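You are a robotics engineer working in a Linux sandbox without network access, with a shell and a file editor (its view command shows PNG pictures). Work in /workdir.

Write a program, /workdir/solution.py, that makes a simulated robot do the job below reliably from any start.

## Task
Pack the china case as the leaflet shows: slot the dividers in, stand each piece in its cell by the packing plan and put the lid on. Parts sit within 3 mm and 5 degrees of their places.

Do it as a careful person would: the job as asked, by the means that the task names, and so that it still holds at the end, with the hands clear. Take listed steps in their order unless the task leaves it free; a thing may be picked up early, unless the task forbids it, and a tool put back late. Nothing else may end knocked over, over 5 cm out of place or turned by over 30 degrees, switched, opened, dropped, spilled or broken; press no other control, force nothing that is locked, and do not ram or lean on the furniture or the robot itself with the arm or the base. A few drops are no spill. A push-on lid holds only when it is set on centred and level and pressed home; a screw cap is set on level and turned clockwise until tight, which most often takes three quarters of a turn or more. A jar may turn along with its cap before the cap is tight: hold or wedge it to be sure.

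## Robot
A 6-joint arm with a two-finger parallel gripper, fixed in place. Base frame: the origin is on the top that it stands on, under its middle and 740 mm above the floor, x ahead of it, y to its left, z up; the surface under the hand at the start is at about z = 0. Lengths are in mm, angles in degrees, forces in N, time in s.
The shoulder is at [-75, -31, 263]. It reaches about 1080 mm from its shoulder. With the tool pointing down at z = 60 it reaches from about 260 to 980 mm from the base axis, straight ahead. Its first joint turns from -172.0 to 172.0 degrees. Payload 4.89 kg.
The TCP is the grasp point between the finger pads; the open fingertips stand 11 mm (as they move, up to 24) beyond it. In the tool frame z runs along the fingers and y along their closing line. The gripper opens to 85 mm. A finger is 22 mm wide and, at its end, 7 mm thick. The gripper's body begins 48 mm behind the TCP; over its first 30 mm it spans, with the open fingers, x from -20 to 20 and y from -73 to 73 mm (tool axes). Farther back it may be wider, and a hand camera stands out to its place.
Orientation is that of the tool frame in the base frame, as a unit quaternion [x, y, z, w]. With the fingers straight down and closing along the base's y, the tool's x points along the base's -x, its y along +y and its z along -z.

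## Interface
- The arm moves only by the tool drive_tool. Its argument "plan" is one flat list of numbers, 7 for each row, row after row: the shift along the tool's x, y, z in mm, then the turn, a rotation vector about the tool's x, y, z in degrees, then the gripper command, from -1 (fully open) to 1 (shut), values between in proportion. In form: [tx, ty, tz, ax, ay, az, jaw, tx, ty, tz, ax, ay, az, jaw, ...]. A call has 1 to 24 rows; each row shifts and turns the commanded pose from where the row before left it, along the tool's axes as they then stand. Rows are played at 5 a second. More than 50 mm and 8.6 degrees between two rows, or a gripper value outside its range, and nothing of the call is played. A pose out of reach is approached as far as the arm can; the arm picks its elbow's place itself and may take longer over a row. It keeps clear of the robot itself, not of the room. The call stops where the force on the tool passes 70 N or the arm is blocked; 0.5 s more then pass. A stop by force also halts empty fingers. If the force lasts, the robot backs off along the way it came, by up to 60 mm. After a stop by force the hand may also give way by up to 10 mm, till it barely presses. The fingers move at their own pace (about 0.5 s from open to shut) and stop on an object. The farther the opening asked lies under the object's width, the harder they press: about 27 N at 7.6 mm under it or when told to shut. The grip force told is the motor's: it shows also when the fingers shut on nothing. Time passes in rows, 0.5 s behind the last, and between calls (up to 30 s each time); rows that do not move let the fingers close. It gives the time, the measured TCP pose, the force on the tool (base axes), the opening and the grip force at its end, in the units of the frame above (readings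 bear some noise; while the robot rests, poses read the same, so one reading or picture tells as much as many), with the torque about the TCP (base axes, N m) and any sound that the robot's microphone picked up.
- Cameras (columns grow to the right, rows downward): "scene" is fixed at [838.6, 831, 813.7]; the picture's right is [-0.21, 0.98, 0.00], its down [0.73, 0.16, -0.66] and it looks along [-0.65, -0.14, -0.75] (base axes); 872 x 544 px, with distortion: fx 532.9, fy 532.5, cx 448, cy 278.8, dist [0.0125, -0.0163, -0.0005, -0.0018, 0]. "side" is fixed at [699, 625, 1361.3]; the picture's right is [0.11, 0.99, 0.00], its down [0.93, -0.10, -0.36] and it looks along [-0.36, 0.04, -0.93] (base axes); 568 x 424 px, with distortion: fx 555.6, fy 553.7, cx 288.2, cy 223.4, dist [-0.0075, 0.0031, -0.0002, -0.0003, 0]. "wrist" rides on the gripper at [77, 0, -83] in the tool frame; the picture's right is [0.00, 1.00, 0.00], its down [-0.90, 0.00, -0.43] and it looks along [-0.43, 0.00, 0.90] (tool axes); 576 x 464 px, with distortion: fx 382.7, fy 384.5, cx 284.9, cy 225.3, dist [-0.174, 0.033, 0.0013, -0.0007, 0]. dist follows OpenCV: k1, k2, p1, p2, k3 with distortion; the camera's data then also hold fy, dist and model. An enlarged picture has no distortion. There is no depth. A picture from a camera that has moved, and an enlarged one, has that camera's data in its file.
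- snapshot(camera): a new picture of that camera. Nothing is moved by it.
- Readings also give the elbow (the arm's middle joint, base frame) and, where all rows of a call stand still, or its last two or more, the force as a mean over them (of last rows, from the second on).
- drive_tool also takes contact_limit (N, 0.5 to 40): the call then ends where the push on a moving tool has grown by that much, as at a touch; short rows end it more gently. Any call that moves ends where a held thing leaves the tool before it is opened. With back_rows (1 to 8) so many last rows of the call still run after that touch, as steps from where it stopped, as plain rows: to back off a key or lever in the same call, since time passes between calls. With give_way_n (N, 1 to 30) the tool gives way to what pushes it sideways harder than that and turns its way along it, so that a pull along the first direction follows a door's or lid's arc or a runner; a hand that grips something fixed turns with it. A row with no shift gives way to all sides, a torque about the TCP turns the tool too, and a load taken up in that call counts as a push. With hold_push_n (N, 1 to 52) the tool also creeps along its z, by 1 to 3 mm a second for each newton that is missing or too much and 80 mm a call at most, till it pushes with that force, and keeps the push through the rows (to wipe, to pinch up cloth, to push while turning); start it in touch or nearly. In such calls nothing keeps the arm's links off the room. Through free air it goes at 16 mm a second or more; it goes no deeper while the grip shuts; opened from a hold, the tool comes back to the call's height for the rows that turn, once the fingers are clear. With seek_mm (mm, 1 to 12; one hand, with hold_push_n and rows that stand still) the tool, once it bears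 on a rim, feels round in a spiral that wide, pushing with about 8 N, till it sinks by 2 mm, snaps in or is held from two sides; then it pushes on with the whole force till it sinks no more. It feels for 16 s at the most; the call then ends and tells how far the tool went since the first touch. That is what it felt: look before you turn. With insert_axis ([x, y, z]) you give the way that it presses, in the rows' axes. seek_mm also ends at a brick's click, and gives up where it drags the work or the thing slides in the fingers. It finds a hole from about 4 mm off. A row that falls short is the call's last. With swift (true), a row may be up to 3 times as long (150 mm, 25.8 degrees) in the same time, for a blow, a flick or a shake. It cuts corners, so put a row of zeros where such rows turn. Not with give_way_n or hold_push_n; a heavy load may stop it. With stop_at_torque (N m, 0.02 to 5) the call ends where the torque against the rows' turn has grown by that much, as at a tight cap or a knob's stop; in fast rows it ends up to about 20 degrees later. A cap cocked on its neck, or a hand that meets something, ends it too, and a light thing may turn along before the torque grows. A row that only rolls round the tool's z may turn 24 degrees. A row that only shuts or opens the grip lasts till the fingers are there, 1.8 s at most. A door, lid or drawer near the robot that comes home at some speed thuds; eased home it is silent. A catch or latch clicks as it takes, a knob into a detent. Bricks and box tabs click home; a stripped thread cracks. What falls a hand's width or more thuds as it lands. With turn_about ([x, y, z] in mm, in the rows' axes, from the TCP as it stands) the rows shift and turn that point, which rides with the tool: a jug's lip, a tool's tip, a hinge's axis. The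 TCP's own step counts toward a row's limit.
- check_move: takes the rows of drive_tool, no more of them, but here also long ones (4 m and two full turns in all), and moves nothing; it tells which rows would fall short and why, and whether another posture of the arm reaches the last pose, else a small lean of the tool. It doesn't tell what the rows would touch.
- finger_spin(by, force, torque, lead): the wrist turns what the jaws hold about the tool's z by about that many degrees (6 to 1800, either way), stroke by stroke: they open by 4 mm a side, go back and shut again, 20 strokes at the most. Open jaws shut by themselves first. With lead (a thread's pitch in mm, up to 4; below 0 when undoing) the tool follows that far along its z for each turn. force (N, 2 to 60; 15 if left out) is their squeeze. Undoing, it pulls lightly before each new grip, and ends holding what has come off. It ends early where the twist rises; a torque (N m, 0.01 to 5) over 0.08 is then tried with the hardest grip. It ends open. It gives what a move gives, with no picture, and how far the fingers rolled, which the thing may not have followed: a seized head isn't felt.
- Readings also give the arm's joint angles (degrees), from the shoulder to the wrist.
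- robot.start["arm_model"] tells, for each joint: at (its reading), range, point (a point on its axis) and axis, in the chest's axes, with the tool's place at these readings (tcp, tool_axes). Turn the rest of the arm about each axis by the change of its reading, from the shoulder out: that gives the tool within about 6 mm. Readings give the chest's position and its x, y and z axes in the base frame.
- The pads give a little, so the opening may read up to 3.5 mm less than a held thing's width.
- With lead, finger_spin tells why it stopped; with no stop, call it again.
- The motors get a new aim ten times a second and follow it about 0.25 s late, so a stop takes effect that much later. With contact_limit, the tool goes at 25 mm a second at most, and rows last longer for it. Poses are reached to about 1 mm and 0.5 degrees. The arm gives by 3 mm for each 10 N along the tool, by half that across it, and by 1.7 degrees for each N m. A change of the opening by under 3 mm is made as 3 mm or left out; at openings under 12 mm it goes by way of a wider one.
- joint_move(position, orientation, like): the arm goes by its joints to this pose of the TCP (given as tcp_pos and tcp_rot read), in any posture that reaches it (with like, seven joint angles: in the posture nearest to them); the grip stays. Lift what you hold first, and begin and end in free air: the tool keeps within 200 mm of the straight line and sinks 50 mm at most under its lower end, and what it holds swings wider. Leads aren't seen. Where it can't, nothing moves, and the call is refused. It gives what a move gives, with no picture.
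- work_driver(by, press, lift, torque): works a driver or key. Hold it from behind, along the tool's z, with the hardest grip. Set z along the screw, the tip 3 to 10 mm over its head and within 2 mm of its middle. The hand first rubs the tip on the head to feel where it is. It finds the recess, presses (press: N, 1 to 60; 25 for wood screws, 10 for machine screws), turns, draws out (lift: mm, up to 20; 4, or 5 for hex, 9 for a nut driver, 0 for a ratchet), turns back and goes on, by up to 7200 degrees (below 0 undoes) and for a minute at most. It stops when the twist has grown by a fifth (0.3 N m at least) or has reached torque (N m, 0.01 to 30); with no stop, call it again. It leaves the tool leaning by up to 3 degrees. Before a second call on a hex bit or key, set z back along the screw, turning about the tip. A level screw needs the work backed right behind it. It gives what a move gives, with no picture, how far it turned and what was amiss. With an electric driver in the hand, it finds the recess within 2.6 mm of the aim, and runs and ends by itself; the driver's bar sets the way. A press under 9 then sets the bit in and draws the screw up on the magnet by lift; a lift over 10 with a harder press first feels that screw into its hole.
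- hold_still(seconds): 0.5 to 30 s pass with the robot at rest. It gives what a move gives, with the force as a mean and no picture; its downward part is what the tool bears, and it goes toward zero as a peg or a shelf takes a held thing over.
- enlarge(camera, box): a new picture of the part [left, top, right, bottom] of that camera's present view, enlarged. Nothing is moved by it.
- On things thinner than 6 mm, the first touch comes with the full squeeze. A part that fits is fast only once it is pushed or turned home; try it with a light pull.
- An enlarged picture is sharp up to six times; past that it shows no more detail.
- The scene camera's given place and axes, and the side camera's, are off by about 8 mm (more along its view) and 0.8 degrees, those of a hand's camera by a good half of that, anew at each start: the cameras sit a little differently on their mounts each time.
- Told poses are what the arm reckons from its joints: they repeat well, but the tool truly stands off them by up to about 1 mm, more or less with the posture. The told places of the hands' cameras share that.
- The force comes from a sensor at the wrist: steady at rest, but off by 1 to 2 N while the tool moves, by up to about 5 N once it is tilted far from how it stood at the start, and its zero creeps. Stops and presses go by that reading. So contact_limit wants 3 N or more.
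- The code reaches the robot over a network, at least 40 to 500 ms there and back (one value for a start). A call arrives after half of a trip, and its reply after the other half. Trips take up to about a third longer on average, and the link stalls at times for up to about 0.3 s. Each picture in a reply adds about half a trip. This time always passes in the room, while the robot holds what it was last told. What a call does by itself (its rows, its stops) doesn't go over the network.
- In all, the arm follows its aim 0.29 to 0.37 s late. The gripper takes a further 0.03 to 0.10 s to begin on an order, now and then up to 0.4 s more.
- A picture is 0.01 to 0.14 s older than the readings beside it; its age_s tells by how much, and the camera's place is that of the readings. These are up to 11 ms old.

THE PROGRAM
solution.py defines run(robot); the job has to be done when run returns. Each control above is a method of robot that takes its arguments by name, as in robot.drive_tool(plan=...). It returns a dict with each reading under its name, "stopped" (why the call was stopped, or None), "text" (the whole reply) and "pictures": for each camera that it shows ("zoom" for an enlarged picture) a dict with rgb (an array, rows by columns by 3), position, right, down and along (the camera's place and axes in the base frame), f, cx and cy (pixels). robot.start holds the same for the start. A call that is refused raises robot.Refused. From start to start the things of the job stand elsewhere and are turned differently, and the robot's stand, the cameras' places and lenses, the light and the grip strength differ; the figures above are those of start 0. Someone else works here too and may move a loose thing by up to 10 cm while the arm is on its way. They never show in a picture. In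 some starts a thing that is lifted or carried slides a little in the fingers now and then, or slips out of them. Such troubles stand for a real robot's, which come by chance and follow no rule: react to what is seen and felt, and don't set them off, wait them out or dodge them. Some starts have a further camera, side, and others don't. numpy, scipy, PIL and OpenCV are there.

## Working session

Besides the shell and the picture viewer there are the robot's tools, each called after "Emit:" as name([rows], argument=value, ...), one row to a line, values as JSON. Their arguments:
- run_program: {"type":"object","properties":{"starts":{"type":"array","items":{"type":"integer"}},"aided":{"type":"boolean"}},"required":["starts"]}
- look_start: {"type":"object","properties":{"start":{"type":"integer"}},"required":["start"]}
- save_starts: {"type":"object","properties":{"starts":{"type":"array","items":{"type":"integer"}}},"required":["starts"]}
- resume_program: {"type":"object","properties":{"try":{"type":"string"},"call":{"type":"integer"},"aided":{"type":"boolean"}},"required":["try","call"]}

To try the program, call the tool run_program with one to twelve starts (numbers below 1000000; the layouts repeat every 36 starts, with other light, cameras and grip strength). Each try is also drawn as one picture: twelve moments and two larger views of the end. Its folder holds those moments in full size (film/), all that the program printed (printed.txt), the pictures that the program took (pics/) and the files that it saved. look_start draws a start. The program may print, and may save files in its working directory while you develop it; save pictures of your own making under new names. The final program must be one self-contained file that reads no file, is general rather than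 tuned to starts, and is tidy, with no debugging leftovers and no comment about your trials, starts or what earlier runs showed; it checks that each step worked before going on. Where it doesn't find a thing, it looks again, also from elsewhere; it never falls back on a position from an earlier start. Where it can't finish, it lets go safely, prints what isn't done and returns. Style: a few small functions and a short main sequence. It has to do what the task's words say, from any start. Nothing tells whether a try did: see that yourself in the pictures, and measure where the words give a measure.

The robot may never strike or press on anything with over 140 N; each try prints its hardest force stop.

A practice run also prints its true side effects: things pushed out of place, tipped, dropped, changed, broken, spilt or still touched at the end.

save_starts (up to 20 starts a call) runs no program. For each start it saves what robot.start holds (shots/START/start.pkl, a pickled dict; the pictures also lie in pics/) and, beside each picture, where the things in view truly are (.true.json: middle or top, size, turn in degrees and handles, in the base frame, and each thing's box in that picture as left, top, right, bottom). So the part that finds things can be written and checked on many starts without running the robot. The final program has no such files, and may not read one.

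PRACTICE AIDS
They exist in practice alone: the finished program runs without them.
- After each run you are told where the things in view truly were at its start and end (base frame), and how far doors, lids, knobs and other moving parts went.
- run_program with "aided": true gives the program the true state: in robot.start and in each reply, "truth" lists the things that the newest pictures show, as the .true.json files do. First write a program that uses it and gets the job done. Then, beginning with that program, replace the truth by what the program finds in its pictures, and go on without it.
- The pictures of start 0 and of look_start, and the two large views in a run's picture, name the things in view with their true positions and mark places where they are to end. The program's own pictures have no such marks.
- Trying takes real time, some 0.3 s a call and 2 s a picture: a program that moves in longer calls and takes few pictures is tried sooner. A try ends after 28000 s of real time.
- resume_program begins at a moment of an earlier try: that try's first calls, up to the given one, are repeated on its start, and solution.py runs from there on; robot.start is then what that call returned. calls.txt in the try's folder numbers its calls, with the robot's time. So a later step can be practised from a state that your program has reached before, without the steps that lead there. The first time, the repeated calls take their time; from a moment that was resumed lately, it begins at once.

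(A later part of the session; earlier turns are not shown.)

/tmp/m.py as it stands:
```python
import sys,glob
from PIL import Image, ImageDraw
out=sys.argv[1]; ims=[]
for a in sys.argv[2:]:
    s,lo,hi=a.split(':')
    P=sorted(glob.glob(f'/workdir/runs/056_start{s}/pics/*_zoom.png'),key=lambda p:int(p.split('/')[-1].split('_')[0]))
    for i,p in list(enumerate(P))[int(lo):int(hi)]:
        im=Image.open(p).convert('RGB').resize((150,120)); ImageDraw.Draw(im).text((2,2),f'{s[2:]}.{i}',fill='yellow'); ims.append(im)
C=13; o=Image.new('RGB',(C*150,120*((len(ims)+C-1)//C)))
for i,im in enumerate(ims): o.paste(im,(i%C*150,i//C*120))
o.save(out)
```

View /workdir/v/a.png

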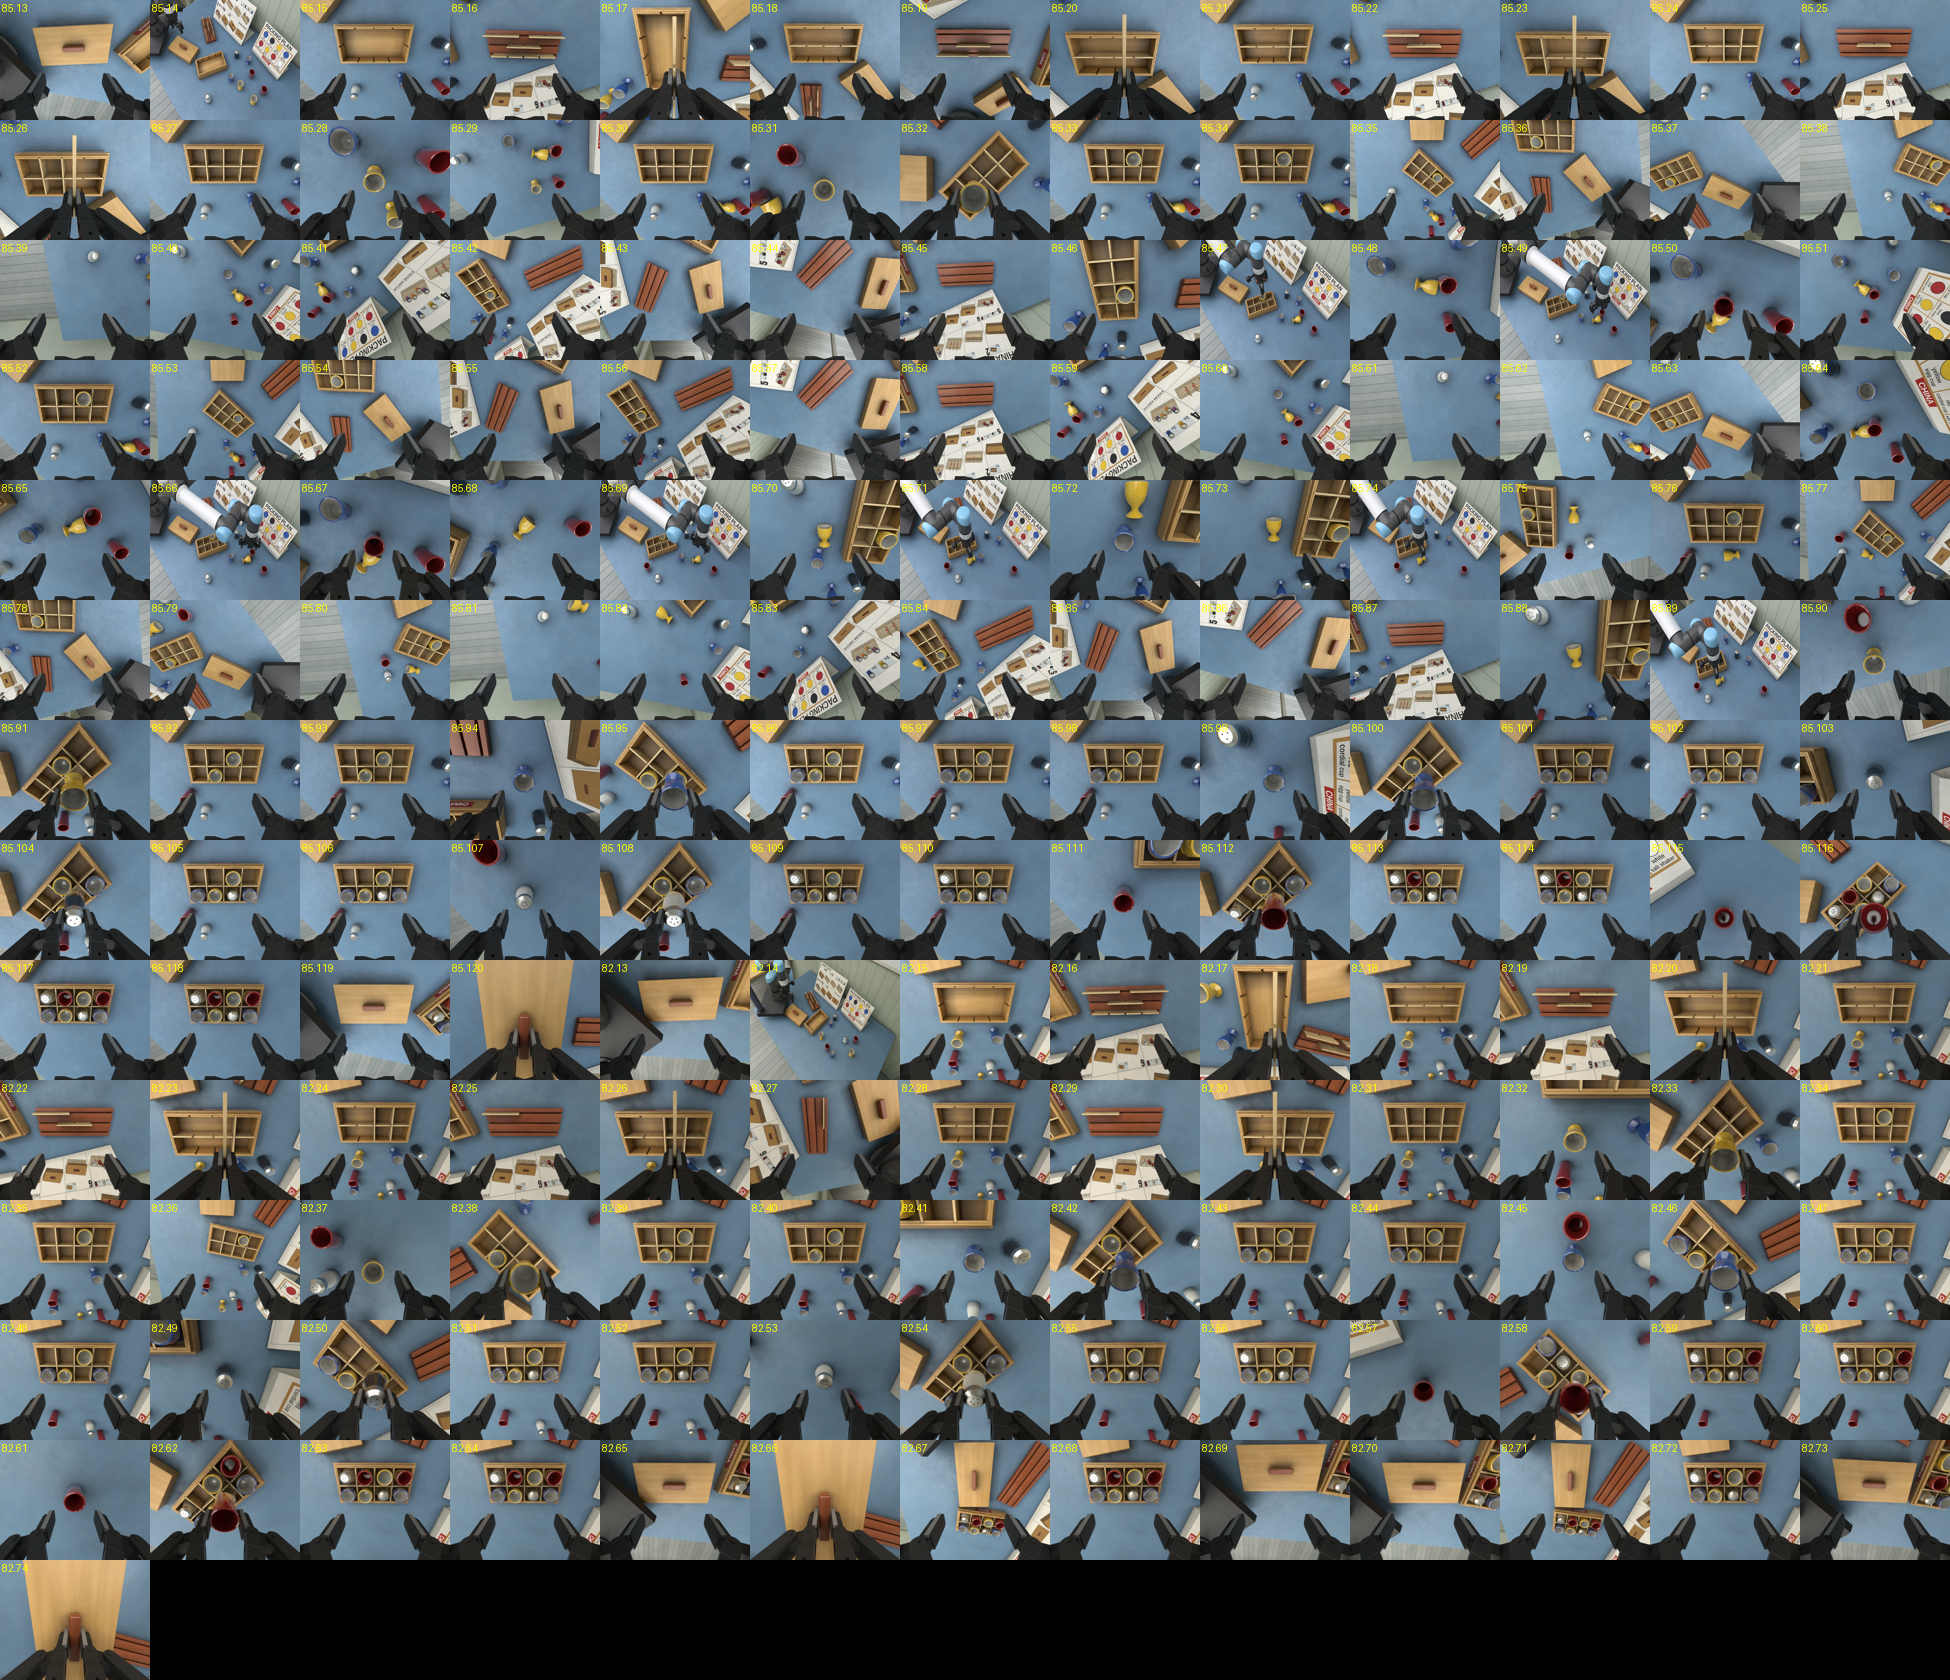

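View /workdir/v/b.png

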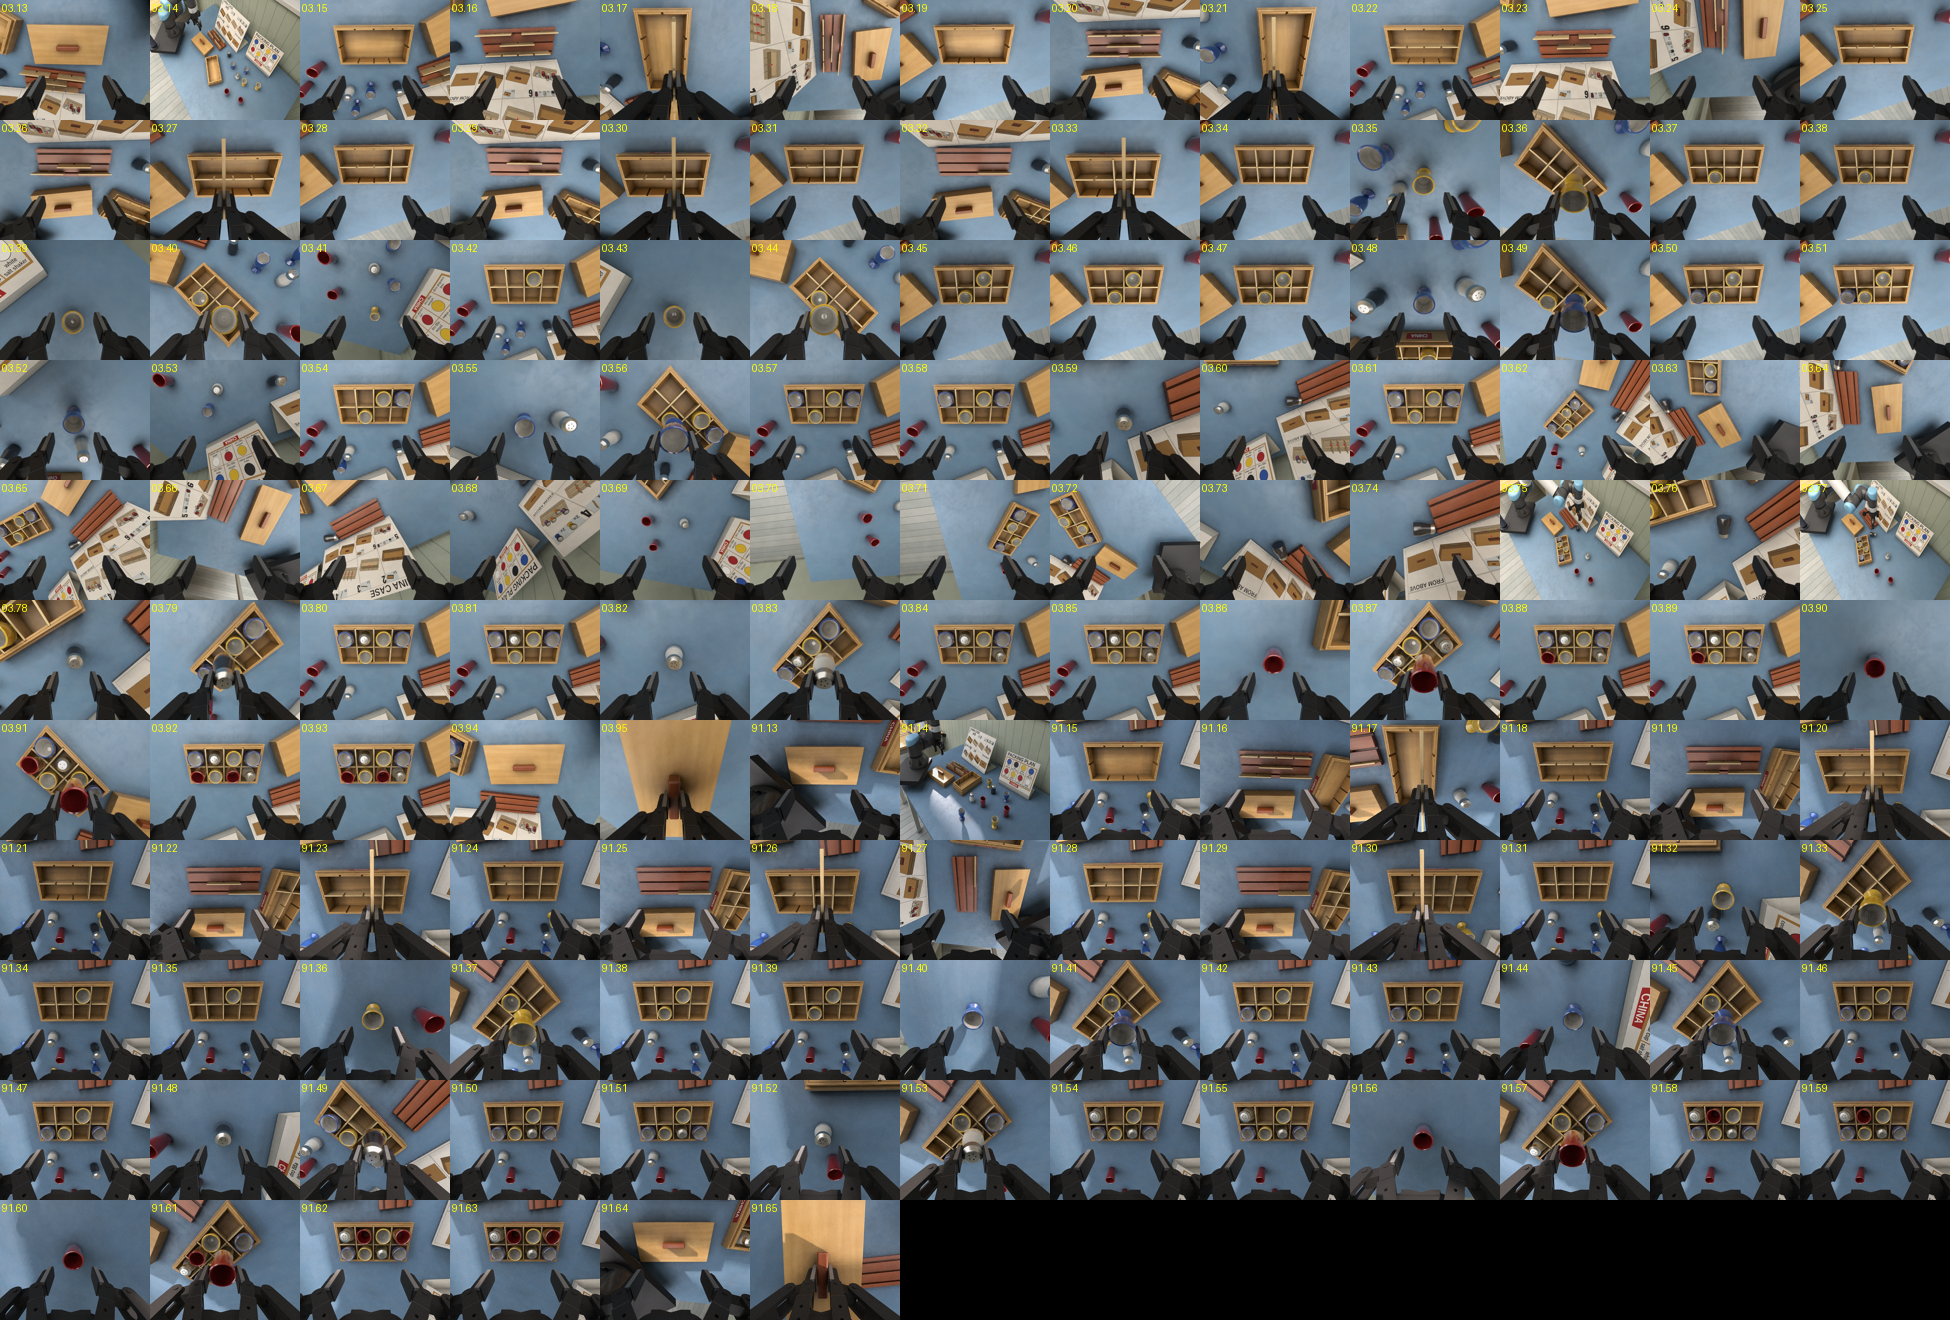

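```bash
cd /workdir && sed -i 's/(150,120)/(120,96)/; s/C=13/C=17/; s/C\*150,120\*/C*120,96*/; s/i%C\*150,i\/\/C\*120/i%C*120,i\/\/C*96/' /tmp/m.py && python3 /tmp/m.py v/a.png 8306:13:200 8309:13:200 8294:13:200 8315:13:200 8300:13:200 8312:13:200; cmp solution.py old/solution_v10_clean.py && echo same
```

```text
same
```

View /workdir/v/a.png

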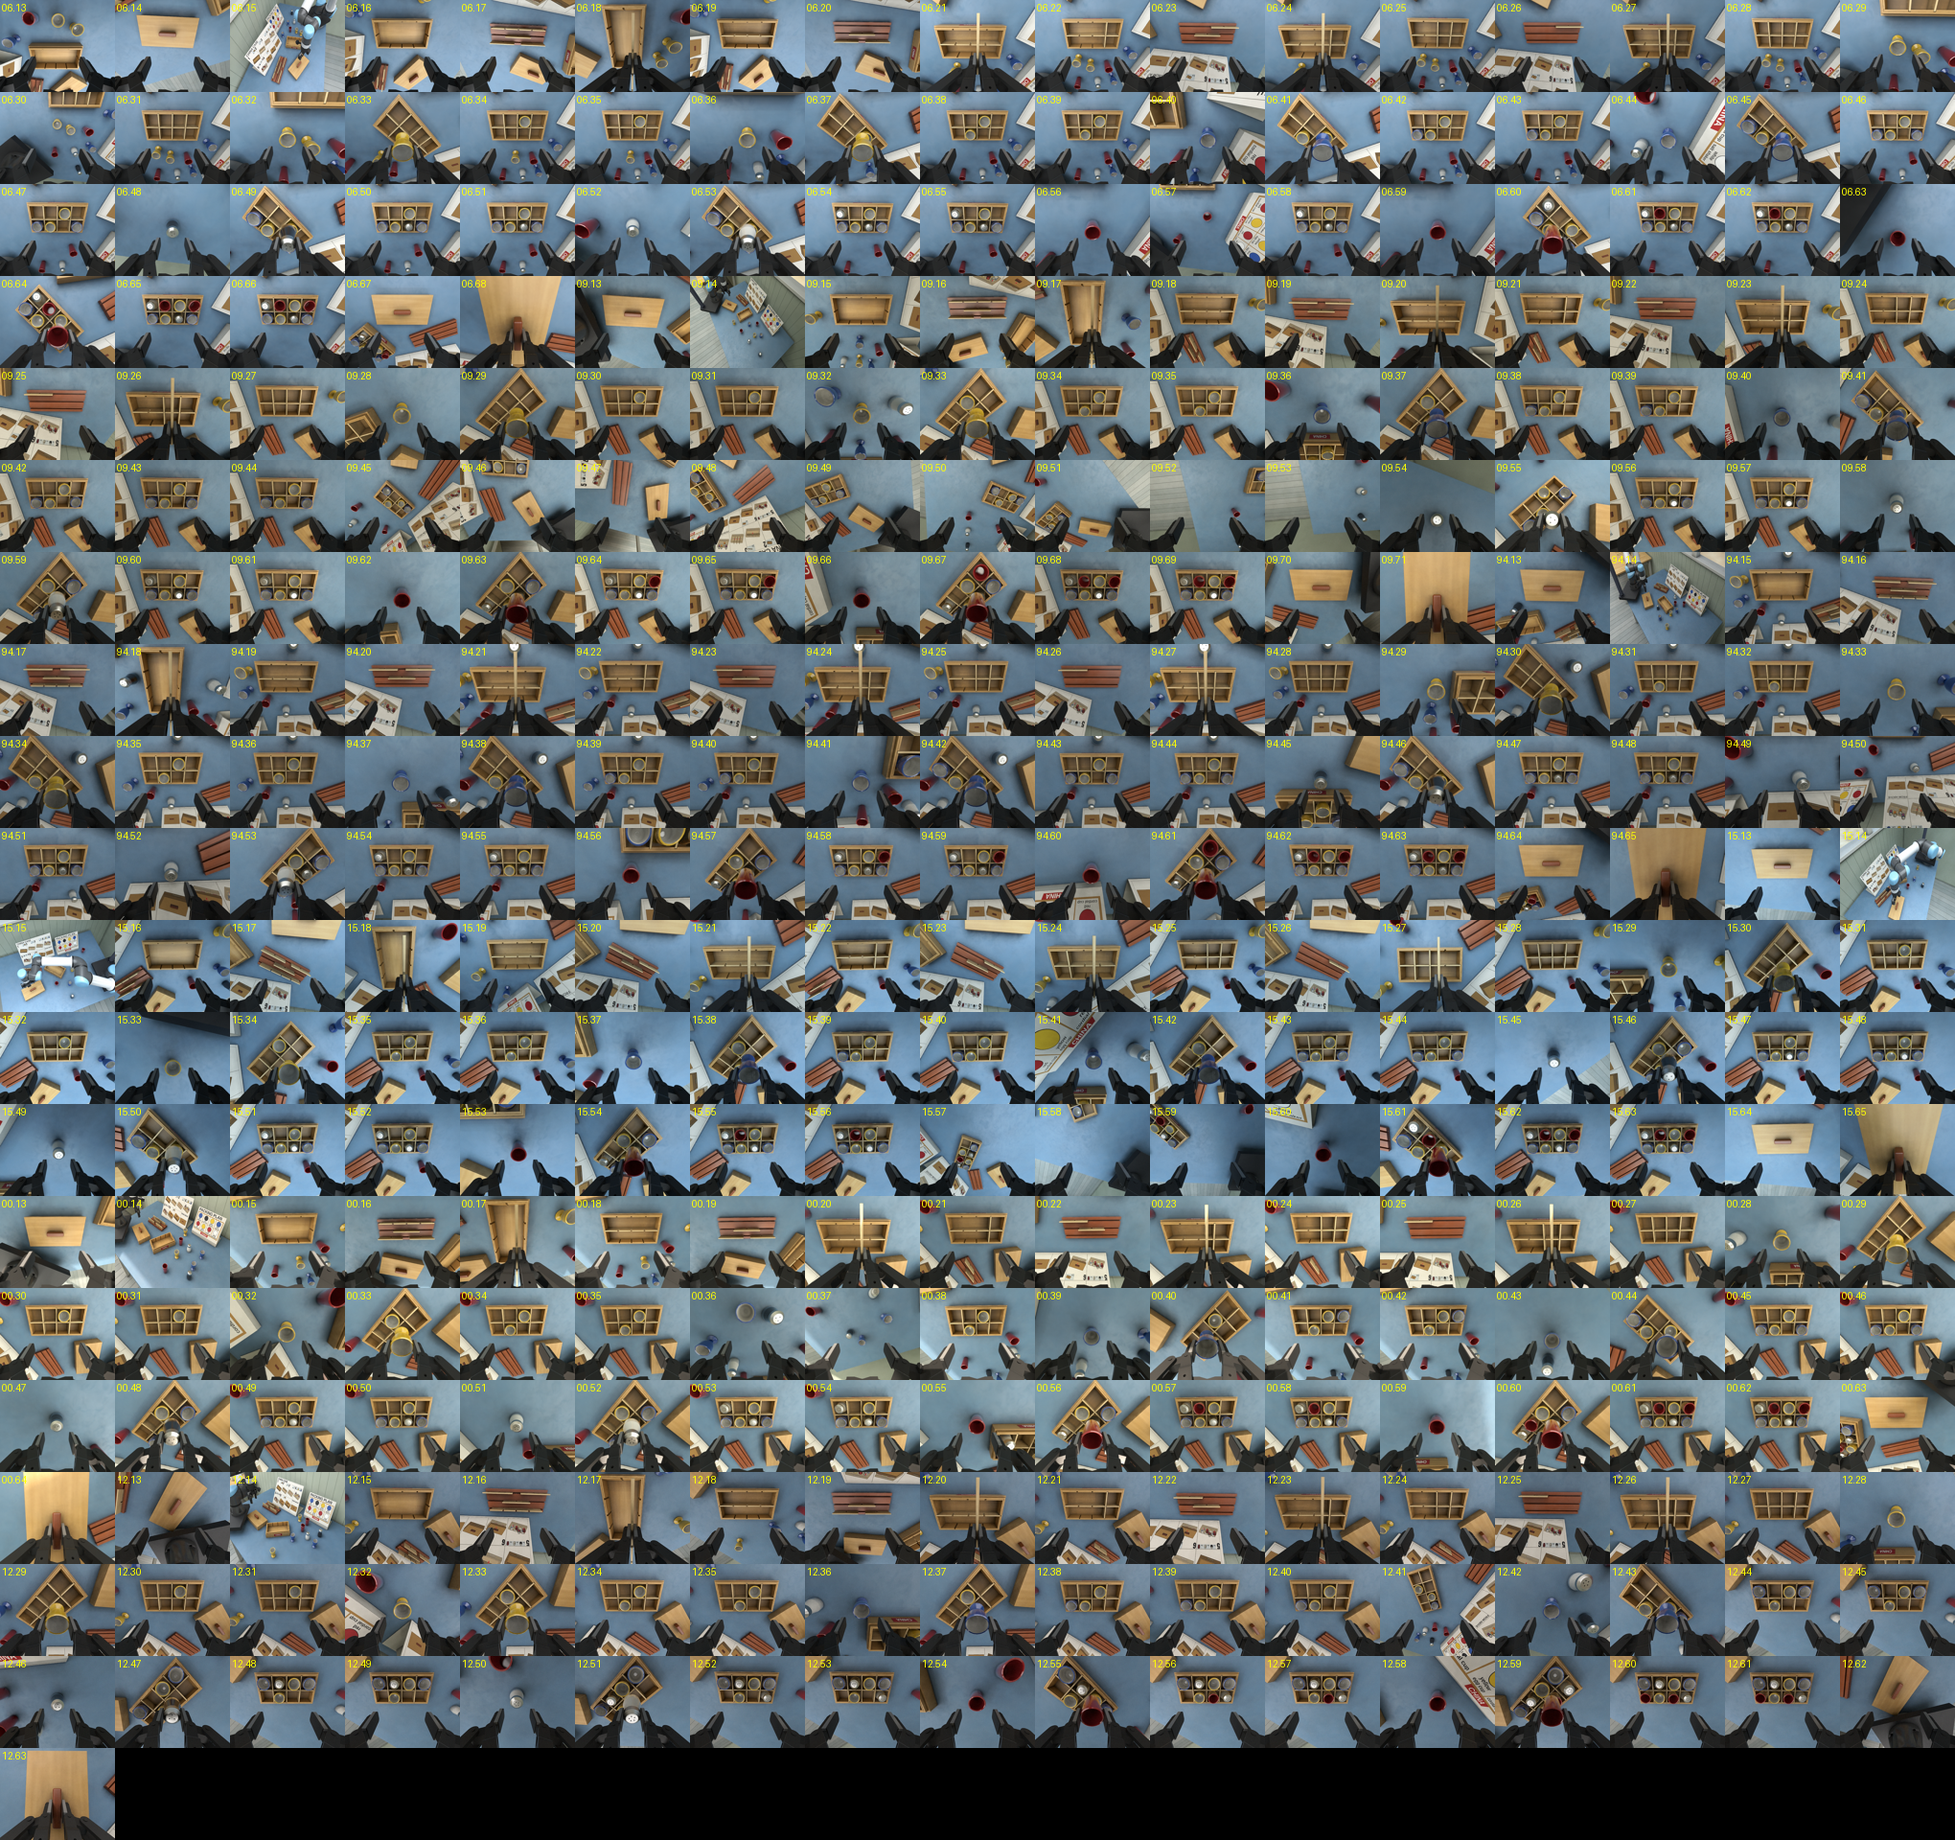

